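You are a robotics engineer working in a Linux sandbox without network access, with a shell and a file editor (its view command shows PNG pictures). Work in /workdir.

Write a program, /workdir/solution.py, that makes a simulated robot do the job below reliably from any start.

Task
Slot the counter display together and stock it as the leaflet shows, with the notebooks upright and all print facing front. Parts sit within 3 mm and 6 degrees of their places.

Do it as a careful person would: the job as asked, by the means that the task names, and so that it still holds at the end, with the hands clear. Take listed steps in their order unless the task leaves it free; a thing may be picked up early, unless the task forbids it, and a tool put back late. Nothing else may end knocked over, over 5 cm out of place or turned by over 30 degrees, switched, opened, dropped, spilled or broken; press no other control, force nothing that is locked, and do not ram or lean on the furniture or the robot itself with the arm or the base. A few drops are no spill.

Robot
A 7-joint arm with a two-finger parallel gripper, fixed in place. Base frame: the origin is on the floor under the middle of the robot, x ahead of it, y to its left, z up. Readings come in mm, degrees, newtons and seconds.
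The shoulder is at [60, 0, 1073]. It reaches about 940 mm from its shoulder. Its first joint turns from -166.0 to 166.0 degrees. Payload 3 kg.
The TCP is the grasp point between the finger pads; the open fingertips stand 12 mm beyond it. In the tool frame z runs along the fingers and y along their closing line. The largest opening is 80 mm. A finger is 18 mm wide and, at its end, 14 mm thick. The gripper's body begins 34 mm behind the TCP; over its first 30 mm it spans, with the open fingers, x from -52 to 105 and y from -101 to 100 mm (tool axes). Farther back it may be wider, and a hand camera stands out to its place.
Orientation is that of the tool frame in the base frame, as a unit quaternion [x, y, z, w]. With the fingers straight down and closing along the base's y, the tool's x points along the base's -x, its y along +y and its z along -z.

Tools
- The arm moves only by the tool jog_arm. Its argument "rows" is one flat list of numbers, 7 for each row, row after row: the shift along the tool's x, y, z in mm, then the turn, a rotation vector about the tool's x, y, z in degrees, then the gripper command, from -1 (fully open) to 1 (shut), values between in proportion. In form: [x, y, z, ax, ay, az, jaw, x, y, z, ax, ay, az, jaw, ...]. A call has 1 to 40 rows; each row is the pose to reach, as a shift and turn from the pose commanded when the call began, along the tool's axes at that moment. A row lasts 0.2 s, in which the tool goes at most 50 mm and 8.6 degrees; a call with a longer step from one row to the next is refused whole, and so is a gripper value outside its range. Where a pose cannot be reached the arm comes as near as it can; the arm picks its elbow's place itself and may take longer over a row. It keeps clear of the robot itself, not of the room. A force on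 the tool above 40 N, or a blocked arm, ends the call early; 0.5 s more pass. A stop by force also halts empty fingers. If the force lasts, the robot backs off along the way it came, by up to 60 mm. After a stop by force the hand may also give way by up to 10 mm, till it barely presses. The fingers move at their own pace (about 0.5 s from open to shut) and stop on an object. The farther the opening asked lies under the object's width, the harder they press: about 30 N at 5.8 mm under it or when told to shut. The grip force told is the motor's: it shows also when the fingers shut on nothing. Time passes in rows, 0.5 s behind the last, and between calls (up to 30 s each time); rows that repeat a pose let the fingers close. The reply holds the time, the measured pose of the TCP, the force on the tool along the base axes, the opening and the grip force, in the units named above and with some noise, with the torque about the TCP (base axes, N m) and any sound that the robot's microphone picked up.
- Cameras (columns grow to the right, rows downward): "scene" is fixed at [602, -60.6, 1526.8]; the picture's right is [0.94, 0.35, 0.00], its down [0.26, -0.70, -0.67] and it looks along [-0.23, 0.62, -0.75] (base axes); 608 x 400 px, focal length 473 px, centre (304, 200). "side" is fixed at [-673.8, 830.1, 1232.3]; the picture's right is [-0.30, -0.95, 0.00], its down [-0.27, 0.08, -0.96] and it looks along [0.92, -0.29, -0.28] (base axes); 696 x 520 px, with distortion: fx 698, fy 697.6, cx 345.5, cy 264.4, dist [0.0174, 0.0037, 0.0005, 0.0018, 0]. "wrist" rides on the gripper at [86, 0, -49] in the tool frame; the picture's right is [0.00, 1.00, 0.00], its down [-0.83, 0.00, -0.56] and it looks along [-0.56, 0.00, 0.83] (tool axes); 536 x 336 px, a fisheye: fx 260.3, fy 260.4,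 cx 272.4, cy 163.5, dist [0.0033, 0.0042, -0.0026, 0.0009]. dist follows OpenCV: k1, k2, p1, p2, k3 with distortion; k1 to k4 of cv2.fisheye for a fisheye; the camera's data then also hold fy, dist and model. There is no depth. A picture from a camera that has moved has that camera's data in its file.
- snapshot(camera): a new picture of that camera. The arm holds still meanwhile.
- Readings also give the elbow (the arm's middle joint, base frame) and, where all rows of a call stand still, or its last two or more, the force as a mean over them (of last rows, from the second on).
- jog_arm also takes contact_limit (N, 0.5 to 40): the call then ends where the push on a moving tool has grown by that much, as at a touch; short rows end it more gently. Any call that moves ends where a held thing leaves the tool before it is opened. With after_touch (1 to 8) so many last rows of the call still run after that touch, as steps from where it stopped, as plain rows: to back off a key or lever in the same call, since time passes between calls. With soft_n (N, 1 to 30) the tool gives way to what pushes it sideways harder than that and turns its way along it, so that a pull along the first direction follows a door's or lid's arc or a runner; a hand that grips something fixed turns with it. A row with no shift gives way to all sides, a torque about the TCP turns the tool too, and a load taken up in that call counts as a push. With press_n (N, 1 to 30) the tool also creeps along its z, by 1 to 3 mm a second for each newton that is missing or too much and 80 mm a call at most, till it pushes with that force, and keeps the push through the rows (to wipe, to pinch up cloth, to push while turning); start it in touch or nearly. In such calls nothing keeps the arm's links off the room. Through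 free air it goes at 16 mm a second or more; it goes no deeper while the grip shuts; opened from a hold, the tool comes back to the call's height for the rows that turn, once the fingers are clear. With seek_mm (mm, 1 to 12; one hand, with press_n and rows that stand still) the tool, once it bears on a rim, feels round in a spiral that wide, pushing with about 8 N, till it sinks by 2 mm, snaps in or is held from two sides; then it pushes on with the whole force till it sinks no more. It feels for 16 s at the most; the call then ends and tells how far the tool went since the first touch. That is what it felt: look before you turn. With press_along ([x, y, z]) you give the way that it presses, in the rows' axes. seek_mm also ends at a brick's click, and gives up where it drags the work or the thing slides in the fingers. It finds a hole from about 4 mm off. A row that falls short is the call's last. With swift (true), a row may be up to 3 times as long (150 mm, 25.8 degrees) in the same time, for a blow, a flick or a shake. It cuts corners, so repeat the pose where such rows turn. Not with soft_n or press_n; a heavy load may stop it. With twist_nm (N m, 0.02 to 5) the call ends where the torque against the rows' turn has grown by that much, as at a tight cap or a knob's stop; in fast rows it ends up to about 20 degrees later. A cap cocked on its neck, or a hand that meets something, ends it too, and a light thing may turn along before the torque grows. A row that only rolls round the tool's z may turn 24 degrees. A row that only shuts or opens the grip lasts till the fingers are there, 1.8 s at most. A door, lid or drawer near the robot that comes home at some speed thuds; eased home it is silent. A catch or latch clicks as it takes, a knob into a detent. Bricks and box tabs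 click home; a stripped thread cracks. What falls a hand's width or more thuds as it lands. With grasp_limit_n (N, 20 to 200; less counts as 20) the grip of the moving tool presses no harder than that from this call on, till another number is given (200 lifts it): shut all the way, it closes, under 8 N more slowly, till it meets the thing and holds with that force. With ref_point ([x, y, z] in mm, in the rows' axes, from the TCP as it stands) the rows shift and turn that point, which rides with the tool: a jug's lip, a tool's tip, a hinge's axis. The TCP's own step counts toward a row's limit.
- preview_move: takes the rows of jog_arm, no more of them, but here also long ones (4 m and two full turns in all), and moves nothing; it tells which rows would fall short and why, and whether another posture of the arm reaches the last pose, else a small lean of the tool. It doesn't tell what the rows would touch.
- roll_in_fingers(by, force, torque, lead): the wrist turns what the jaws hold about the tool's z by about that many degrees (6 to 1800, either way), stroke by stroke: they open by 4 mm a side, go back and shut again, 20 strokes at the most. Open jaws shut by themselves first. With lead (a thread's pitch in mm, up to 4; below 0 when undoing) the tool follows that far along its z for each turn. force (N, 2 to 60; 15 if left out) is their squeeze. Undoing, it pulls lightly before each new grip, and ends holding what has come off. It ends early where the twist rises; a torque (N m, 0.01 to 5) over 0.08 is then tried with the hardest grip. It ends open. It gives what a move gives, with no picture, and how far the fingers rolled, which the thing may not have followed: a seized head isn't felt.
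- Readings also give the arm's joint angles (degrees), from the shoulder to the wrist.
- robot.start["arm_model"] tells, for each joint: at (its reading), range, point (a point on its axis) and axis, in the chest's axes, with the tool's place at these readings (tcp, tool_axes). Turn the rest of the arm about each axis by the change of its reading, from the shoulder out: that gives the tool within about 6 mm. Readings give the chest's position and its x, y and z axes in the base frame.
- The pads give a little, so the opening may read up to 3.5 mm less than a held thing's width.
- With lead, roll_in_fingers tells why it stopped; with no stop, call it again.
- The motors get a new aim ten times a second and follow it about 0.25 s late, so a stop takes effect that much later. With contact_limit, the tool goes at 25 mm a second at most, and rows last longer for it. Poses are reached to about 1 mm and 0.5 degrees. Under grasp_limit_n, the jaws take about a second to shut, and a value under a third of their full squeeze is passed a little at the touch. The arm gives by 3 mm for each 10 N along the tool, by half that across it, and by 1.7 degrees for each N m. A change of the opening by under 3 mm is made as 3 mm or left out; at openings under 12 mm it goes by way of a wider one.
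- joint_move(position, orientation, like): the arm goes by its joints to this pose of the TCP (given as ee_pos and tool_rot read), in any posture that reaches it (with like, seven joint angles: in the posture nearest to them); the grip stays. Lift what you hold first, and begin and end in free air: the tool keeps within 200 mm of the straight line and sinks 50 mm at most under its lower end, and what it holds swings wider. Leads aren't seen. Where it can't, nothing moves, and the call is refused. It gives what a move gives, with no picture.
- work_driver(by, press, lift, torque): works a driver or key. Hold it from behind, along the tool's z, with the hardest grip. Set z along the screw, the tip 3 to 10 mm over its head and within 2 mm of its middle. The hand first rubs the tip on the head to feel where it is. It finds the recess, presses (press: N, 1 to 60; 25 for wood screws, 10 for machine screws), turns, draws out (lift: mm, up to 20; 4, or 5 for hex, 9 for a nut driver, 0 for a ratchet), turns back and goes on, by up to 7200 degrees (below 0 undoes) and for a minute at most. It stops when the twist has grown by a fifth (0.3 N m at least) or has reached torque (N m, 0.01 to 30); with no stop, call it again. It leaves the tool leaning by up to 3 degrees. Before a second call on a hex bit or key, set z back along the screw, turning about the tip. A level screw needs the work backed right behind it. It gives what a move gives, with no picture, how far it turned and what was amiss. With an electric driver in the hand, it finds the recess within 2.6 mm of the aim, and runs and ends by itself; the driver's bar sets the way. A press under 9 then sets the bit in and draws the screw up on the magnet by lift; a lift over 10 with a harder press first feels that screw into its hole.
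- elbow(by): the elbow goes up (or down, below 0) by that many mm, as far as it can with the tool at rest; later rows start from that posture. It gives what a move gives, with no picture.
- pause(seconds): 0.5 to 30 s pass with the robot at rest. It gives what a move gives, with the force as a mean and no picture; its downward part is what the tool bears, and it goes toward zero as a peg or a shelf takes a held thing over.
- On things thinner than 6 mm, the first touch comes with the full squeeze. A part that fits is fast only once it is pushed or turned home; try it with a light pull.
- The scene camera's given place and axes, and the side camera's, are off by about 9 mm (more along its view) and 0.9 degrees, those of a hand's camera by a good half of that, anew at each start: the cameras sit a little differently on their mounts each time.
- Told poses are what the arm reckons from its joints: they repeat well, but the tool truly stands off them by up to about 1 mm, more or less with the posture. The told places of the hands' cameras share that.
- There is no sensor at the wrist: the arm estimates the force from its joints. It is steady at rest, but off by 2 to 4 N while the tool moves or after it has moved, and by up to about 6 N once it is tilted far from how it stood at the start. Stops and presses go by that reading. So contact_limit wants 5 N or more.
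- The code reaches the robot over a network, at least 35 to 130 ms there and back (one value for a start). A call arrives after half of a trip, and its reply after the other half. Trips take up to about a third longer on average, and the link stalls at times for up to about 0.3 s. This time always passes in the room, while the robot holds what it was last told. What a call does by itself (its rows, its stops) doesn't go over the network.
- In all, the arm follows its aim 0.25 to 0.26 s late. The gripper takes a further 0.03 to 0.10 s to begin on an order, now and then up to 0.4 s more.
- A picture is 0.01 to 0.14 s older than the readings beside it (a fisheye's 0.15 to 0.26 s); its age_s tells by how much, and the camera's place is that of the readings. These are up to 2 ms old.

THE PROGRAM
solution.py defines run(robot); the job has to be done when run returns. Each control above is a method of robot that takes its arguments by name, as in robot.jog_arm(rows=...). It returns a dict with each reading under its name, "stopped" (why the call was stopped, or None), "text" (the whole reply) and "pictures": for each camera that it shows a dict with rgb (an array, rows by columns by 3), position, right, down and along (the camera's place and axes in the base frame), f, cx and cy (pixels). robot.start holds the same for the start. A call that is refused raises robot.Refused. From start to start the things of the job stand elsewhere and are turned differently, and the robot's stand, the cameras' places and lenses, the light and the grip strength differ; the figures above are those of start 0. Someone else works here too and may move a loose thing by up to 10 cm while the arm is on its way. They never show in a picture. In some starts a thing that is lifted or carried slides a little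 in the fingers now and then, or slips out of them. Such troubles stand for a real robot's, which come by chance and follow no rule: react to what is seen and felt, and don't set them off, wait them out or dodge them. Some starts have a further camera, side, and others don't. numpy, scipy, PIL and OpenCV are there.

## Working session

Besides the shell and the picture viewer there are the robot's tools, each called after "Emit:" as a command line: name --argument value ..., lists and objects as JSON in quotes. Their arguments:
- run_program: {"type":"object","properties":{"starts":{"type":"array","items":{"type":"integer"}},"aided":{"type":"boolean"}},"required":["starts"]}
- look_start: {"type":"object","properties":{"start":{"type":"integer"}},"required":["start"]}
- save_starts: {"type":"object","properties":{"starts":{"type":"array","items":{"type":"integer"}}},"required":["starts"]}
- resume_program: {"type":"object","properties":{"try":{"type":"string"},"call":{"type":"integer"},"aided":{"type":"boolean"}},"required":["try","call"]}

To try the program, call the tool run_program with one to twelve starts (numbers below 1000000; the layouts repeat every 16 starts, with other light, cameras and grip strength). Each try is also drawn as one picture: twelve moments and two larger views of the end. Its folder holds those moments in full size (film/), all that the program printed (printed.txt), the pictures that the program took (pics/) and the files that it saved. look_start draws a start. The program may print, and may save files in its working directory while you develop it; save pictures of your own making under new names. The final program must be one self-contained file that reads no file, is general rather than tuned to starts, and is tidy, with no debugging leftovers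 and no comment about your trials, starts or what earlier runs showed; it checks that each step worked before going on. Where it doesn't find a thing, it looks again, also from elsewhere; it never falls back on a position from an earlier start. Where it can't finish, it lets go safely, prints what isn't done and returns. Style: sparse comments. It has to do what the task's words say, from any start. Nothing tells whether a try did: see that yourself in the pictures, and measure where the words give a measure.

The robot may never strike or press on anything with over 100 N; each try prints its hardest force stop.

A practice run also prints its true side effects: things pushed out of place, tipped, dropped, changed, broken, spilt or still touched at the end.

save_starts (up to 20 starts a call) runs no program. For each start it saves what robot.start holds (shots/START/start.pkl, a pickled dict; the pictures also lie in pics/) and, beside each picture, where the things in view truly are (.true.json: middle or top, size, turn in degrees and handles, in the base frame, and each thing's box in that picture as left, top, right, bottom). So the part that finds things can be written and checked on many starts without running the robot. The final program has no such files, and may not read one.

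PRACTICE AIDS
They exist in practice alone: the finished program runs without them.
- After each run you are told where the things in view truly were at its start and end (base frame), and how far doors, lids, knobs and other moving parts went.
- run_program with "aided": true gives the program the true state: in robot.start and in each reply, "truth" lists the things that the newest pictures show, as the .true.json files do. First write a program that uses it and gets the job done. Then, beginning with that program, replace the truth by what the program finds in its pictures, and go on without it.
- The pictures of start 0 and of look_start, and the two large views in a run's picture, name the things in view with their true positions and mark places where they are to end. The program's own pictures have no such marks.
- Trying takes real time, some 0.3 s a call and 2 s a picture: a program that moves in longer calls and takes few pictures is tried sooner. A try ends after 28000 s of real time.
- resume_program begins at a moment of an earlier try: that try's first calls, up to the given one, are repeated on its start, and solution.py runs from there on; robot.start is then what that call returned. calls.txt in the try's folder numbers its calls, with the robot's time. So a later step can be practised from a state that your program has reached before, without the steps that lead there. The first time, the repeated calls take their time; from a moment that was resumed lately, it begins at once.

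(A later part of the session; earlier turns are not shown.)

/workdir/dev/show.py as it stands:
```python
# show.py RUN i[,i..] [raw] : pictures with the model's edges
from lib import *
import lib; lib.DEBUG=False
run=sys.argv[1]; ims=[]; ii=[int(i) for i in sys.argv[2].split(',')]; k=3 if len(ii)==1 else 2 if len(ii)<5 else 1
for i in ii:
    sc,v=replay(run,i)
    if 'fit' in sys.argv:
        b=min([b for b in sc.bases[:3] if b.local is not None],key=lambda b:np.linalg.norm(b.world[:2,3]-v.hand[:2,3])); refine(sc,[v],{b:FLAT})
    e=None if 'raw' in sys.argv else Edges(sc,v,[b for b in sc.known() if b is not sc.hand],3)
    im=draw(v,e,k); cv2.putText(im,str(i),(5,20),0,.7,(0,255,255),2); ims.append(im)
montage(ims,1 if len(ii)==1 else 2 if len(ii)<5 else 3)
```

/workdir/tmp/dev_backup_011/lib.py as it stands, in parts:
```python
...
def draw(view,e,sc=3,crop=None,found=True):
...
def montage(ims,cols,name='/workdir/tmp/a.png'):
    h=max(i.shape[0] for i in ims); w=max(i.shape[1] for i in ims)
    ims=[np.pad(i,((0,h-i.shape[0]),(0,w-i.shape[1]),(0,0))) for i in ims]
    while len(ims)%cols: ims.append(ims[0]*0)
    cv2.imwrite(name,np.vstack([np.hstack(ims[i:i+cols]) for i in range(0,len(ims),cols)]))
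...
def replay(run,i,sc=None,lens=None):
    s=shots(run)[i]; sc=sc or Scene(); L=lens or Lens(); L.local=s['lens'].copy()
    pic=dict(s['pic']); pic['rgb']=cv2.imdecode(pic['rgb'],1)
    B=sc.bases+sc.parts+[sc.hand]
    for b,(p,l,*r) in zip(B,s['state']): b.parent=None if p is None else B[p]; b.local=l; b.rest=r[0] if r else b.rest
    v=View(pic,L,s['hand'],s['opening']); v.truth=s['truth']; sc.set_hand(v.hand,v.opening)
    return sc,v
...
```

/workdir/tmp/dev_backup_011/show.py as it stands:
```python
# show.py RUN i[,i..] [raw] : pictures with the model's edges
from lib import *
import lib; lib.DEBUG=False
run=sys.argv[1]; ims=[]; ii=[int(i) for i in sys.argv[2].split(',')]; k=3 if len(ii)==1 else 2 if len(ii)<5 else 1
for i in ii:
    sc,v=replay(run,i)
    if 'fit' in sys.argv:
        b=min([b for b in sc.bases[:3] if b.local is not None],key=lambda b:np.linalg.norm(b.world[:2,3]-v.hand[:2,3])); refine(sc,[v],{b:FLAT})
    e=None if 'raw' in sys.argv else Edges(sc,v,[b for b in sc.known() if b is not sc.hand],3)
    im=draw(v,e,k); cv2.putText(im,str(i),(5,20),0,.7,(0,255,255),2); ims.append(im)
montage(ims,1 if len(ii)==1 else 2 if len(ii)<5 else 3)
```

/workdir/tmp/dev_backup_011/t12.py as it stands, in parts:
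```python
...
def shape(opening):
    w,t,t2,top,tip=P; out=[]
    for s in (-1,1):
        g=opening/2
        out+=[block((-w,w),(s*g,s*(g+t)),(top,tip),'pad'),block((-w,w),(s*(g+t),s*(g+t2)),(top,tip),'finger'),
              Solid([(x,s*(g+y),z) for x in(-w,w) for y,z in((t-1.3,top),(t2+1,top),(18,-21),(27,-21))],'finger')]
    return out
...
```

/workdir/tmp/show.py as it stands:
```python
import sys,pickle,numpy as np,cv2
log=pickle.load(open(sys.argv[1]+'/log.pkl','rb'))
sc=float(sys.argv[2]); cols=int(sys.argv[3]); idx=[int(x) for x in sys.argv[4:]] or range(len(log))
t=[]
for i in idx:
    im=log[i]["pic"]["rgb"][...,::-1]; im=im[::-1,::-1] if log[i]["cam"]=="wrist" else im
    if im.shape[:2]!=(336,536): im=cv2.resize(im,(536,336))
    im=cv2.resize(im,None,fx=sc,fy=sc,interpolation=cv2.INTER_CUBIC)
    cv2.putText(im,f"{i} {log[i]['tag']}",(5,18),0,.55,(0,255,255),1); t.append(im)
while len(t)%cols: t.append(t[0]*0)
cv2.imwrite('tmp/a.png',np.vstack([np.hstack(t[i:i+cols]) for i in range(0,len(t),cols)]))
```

```bash
cd /workdir/runs; for r in 24 1005 41; do echo "=== $r"; grep -v "^track\|^way\|^find\|^found" 011_start$r/notes.txt | cut -c1-220 | tail -17; done; echo == 28;  grep -v "^track\|^way\|^find\|^found" 011_start28/notes.txt | cut -c1-200 | grep -n -A14 "look 16 "; echo == 30;  grep -v "^track\|^way\|^find\|^found" 011_start30/notes.txt | cut -c1-200 | grep -A14 "look 38 "
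```

```text
=== 24
seated [0.76 0.22 0.29 0.24 0.18 0.34] 0.70
===== medium cross board 167.20
choose medium cross board [[2.42 12.51] [2.42 11.75] [-99 11.75] [-99 12.51]]
look 25 call 86 t 172.90 [124.22 671.08 1074.38]
look 26 call 88 t 176.70 [124.41 671.35 841.42]
part [0.10 0.20 0.02 0.10 0.01 -0.04]
taken [-0.14 -0.42 0.60 -0.20 -0.20 -0.23] 40.30 [54.60 48.30 34.80 95.40 -35.20 47.90 -38.30]
look 27 call 93 t 183.70 [123.95 670.48 842.20]
slide [[0.71 [0.00 -0.00 0.00]] [0.83 [-0.84 -0.44 0.58]] [0.74 [-0.83 -0.44 0.61]]] 3.20
stop stopped in row 5: the held thing left the tool; the commanded pose is now the measured one [124.60 670.90 935.20] [2.30 0.10 -0.10]
trouble stopped in row 5: the held thing left the tool; the commanded pose is now the measured one
look 28 call 97 t 192.00 [344.63 547.44 1095.26]
TRUTH 28 medium cross board off [-9.80 261.00 -278.10] tilt 0
trouble the medium cross board has left the fingers
look 29 call 98 t 192.00 [344.61 547.44 1095.27]
look 30 call 100 t 192.00 [344.58 547.47 1095.27]
end 102 calls 31 pictures 192.00 s; real 274.07 cpu 20.84
=== 1005
TRUTH 7 low cross board off [-2.60 -0.20 0.00] tilt 0; header off [-1.90 -2.00 -0.00] tilt 1
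look 8 call 22 t 45.10 [565.87 198.92 885.03]
TRUTH 8 side board off [-1.10 2.30 -0.00] tilt 0; side board off [-1.10 3.10 -0.00] tilt 0
part [-0.02 0.22 -0.03 -0.20 -0.01 0.13]
taken [0.05 0.23 -0.04 -0.03 -0.00 0.26] 21.80 [19.50 20.30 2.00 128.50 -1.40 31.30 -144.00]
look 9 call 27 t 52.60 [566.39 200.49 872.63]
TRUTH 9 black notebook off [-2.30 2.00 -0.40] tilt 0
hold [[0.86 [0.00 0.00 -0.00]] [0.80 [-0.22 0.10 -0.26]] [0.72 [-0.22 0.10 -0.26]]] 3.90
heard 28 [heard: thud]
stop stopped in row 10: the held thing left the tool; the commanded pose is now the measured one [566.10 200.80 1109.50] [-0.20 1.00 -1.00]
trouble stopped in row 10: the held thing left the tool; the commanded pose is now the measured one
look 10 call 31 t 60.80 [429.66 396.53 1125.09]
TRUTH 10 side board off [133.00 116.10 -320.00] tilt 124
trouble the side board has left the fingers
look 11 call 32 t 60.80 [429.75 396.54 1125.09]
look 12 call 34 t 60.80 [429.82 396.58 1125.10]
end 36 calls 13 pictures 60.80 s; real 91.79 cpu 12.88
=== 41
look 13 call 46 t 86.50 [516.58 131.51 1074.46]
look 14 call 48 t 89.90 [517.77 131.57 884.90]
part [0.04 0.54 0.01 1.14 0.02 -0.08]
taken [0.38 -0.06 0.11 0.06 -0.01 0.07] 27.80 [36.90 12.60 -19.40 142.90 9.70 24.30 -95.20]
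look 15 call 53 t 97.70 [516.47 131.29 872.31]
slide [[0.89 [0.00 0.00 -0.00]] [0.95 [-0.25 0.45 0.28]] [0.87 [-0.50 0.35 0.35]]] 4.00
look 16 call 56 t 104.30 [260.52 342.61 1124.18]
hold [[0.96 [-0.00 0.00 -0.00]] [0.88 [0.92 0.33 -0.30]] [0.80 [0.92 0.33 -0.30]]] 4.00
heard 57 [heard: thud]
stop stopped in row 4: the held thing left the tool; the commanded pose is now the measured one [261.00 344.80 1082.20] [-0.50 -1.00 1.10]
trouble stopped in row 4: the held thing left the tool; the commanded pose is now the measured one
look 17 call 60 t 108.30 [261.46 343.09 1124.85]
TRUTH 17 side board off [-1.30 180.50 -276.60] tilt 0
trouble the side board has left the fingers
look 18 call 61 t 108.30 [261.46 343.09 1124.84]
look 19 call 63 t 108.30 [261.46 343.09 1124.85]
end 65 calls 20 pictures 108.30 s; real 158.20 cpu 15.24
== 28
46:look 16 call 55 t 117.10 [705.75 111.26 1074.52]
47-look 17 call 57 t 120.50 [708.81 110.12 884.99]
48-part [-0.00 0.26 0.00 0.96 -0.00 -0.01]
49-taken [-0.23 0.29 0.33 0.05 -0.16 0.28] 43.60 [-5.40 36.10 16.30 103.20 -13.60 41.80 -129.20]
50-look 18 call 62 t 128.10 [706.61 109.50 873.21]
51-TRUTH 18 side board off [6.60 0.80 -21.80] tilt 5
52-hold [[0.30 [-0.00 0.00 0.00]] [0.17 [-0.47 0.11 -0.05]] [0.22 [-4.35 -14.44 -7.20]]] 3.50
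53-look 19 call 65 t 135.60 [502.54 580.53 1126.78]
54-TRUTH 19 side board off [7.50 0.20 -26.40] tilt 6
55-hold [[0.79 [-0.00 0.00 0.00]] [0.67 [-2.32 0.09 -0.20]] [0.55 [-1.34 -4.87 1.71]]] 3.30
56-look 20 call 67 t 139.60 [504.83 583.59 886.59]
57-hold [[0.65 [-0.00 0.00 0.00]] [0.51 [-0.99 -2.42 -0.20]] [0.48 [-2.44 -14.80 -2.00]]] 3.30
58-hover [-4.79 0.18 12.38 0.02 0.50 0.00]
59-look 21 call 69 t 141.70 [503.44 582.48 886.62]
60-hold [[0.63 [-0.00 0.00 0.00]] [0.51 [-2.15 -0.98 -0.63]] [0.49 [-3.03 -14.74 -1.07]]] 3.30
== 30
look 38 call 188 t 314.10 [139.48 620.38 1074.60]
look 39 call 190 t 317.60 [140.35 620.40 867.45]
TRUTH 39 tall cross board off [-1.00 1.70 0.00] tilt 0
part [-0.13 0.00 0.02 -0.15 0.01 0.24]
taken [-0.02 -0.27 -0.04 -0.03 0.05 -0.32] 36.50 [-57.10 -42.10 136.70 108.30 40.00 46.00 -72.20]
look 40 call 195 t 324.50 [141.00 617.73 862.21]
TRUTH 40 tall cross board off [0.60 1.20 -19.30] tilt 0
slide [[0.18 [0.00 0.00 -0.00]] [0.11 [-1.83 -3.26 -0.93]] [0.53 [-0.85 -16.35 -1.46]]] 2.90
look 41 call 198 t 331.60 [347.72 464.88 1134.84]
TRUTH 41 tall cross board off [2.50 0.20 -2.50] tilt 1
slide [[0.62 [0.00 0.00 0.00]] [0.73 [-3.18 -2.16 1.46]] [0.64 [-1.74 -6.30 3.80]]] 2.90
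look 42 call 200 t 334.60 [347.68 463.83 984.33]
TRUTH 42 tall cross board off [7.10 0.10 -0.50] tilt 1
hold [[0.82 [0.00 0.00 0.00]] [0.68 [1.56 1.37 -0.72]] [0.61 [4.55 0.19 -1.74]]] 2.90
hover [-5.41 0.14 -1.31 -0.08 1.37 0.06]
```

```bash
cd /workdir/runs; python - <<'EOF'
import glob,re,collections
import numpy as np
T=collections.defaultdict(list)
for f in sorted(glob.glob('011_*/notes.txt')):
    part=None; cur=[]
    for l in open(f):
        if l.startswith('====='): part=' '.join(l.split()[1:-1]); cur=[]
        if l.startswith('insert'):
            v=[float(x) for x in re.findall(r'-?\d+\.\d+',l)]; cur.append(v)
        if l.startswith('seated') and cur: T[part].append((f[9:-10],cur)); cur=[]
for p,L in T.items():
    print(p,[len(c) for _,c in L])
for p in ('side board','low cross board','medium cross board'):
    print(p)
    for r,c in T[p]:
        print('  ',r,' '.join('(%.1f %.1f|%.0f|%.2f)'%(v[2],v[3],v[4],v[7]) for v in c[:9]))
EOF
cd ../dev; python show.py 011_start18 17,18 
```

```text
side board [1, 19, 1, 6, 1, 1, 3, 1, 5, 1, 1, 1, 2, 6, 1, 6, 2, 4]
low cross board [1, 4, 2, 4, 3, 1, 1, 1]
medium cross board [34, 5, 3, 4, 5, 5, 4]
tall cross board [3, 26, 1, 1, 6, 1, 2, 1, 3, 1, 1, 3, 23, 33]
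divider [36, 1, 1, 1, 1, 1]
green notebook [1, 1, 1, 1, 1, 1]
red notebook [1, 1, 1, 1, 1, 1]
blue notebook [1, 1, 1, 1, 1, 1]
black notebook [1, 1, 1, 1, 1, 1]
header [1, 1, 9, 2, 1, 2]
side board
   18 (-0.1 0.2|-0|0.19)
   18 (-0.1 0.3|14|0.35) (0.2 0.3|14|0.35) (0.3 -0.1|14|0.35) (0.1 0.1|13|0.35) (0.7 -0.1|13|0.35) (1.8 -0.3|13|0.35) (-0.5 -0.6|11|0.23) (3.2 0.1|13|0.35) (-3.0 0.6|13|0.35)
   19 (0.1 0.1|1|-0.16)
   19 (-0.4 -0.9|15|-0.05) (-0.8 0.3|14|-0.05) (-0.0 -0.7|15|-0.05) (-0.5 1.1|15|-0.05) (-0.3 -1.5|15|-0.05) (0.7 -0.3|1|-0.05)
   20 (-0.3 -0.1|0|0.12)
   20 (0.1 0.2|0|-0.02)
   22 (0.4 0.3|14|0.33) (0.2 0.6|14|0.33) (-0.3 0.2|0|0.33)
   22 (0.9 0.2|0|-0.19)
   23 (-0.6 -0.2|14|-0.35) (-0.2 0.1|14|-0.35) (0.9 -0.2|14|-0.35) (-1.0 0.4|14|-0.35) (0.7 -0.6|1|-0.35)
   23 (-0.1 -0.3|0|-0.27)
   24 (0.2 -0.2|-0|-0.44)
   24 (0.1 -0.1|-0|0.04)
   27 (-0.3 0.8|14|0.16) (0.2 0.2|-1|0.16)
   27 (-0.2 0.4|14|0.39) (-0.7 0.3|14|0.39) (-0.2 -0.8|14|0.39) (0.3 1.6|14|0.39) (-0.2 -1.3|14|0.39) (0.7 0.3|-0|0.39)
   28 (-0.6 -0.2|-1|0.01)
   30 (0.1 0.8|13|-0.32) (0.1 0.8|14|-0.32) (-0.2 -0.1|13|-0.32) (0.3 0.9|13|-0.32) (-0.5 -1.5|13|-0.32) (1.1 0.9|-1|-0.32)
   30 (0.7 0.3|14|0.27) (-1.0 0.5|-0|0.27)
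   41 (0.5 0.1|14|-0.14) (-0.8 0.3|14|-0.14) (0.4 0.1|14|-0.14) (-0.1 0.4|-1|-0.14)
low cross board
   18 (0.5 0.9|0|0.35)
   19 (-0.1 -0.3|41|0.43) (-0.3 -1.2|40|0.43) (-0.1 -1.1|39|0.43) (1.2 0.7|2|0.01)
   20 (-1.0 -1.3|44|-0.36) (0.3 -0.3|-0|-0.47)
   22 (-1.4 -0.0|37|0.07) (-1.2 1.2|24|0.15) (-1.5 1.8|15|0.15) (-1.5 0.9|0|0.15)
   23 (-0.9 0.1|37|-0.33) (-0.8 1.3|36|-0.33) (-0.7 -0.7|2|-0.33)
   24 (-0.2 0.2|0|0.27)
   27 (0.4 -0.8|-0|-0.06)
   30 (-0.9 0.2|1|-0.48)
medium cross board
   18 (-1.0 0.3|20|-0.08) (-0.1 -0.2|20|-0.08) (-1.4 0.1|20|-0.08) (0.8 -0.1|19|-0.08) (-3.5 -0.2|19|0.01) (-0.9 0.5|17|0.00) (-0.5 -0.2|17|0.00) (-2.1 0.6|17|0.00) (-1.2 -1.3|16|0.00)
   19 (-0.8 -0.6|80|-0.54) (-0.3 -0.5|23|0.03) (0.1 -0.9|23|0.12) (-1.0 -0.6|22|0.12) (1.9 -0.4|1|0.12)
   20 (0.8 0.1|69|-0.34) (0.3 0.9|20|-0.23) (0.0 0.6|2|-0.08)
   22 (-0.5 -0.1|86|0.10) (-1.6 -0.4|86|0.10) (-0.7 -1.1|86|0.10) (-0.4 1.4|0|0.10)
   23 (0.7 -0.2|79|0.35) (0.7 1.1|78|0.35) (0.5 -1.3|32|0.20) (-0.8 -0.7|22|0.20) (-0.8 -1.1|-1|0.09)
   27 (0.3 -0.2|79|-0.21) (-0.7 0.8|35|-0.06) (-0.8 1.2|29|-0.06) (-1.4 1.6|31|-0.06) (-1.1 0.1|1|-0.21)
   30 (1.7 0.8|64|-0.18) (2.2 1.9|64|-0.18) (1.1 -0.3|18|-0.07) (1.2 -0.8|1|-0.07)
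```

View /workdir/tmp/a.png

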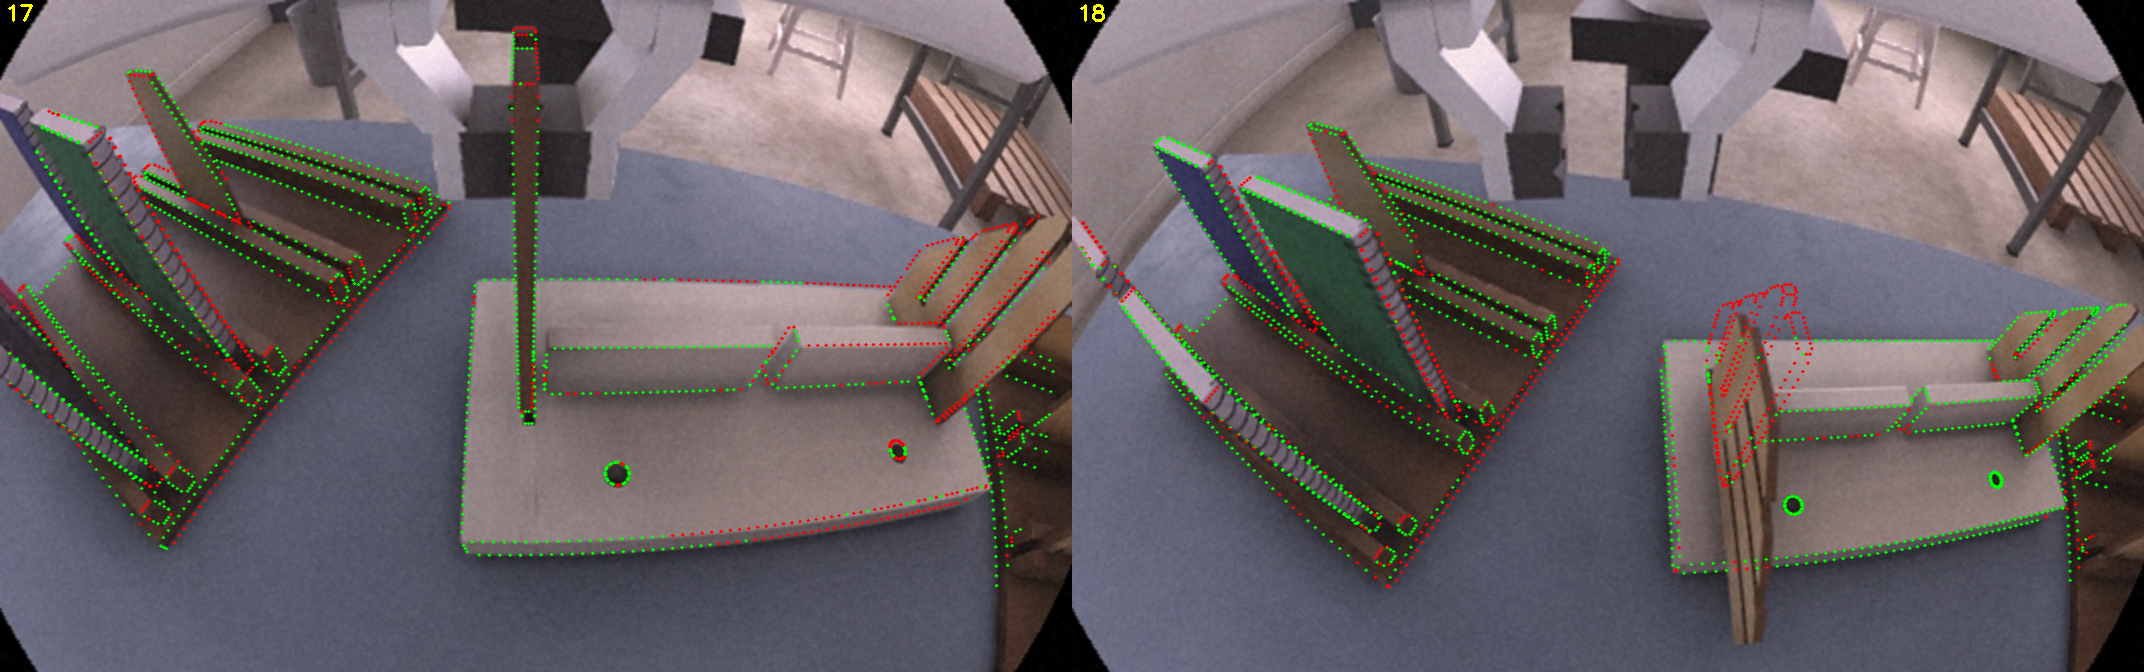

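```bash
cd /workdir/dev; cat > t17.py <<'EOF'
from lib import *
ims=[]
for run,i in [('011_start16',10),('011_start16',11),('011_start28',13),('011_start28',18),('011_start28',19),('011_start30',35),('011_start30',40),('011_start30',41),('011_start20',40),('011_start20',41),('011_start20',22),('011_start20',52),('011_start20',46),('011_start20',80)]:
    sc,v=replay(run,i); im=draw(v,None,2,(205,0,325,336)); cv2.putText(im,run[9:]+':%d'%i,(5,660),0,.7,(0,255,255),2); ims.append(im)
montage(ims,7)
EOF
python t17.py; cp ../tmp/a.png ../tmp/b.png; python - <<'EOF'
import cv2,glob,numpy as np
ims=[]
for r in (16,24,1005,41):
    f=sorted(glob.glob(f'/workdir/runs/011_start{r}/pics/*scene.png'))[-1]; ims.append(cv2.imread(f))
h=max(i.shape[0] for i in ims); w=max(i.shape[1] for i in ims); print([i.shape for i in ims])
ims=[np.pad(i,((0,h-i.shape[0]),(0,w-i.shape[1]),(0,0))) for i in ims]
cv2.imwrite('/workdir/tmp/a.png',np.vstack([np.hstack(ims[:2]),np.hstack(ims[2:])]))
EOF
```

```text
[(400, 608, 3), (400, 608, 3), (400, 608, 3), (400, 608, 3)]
```

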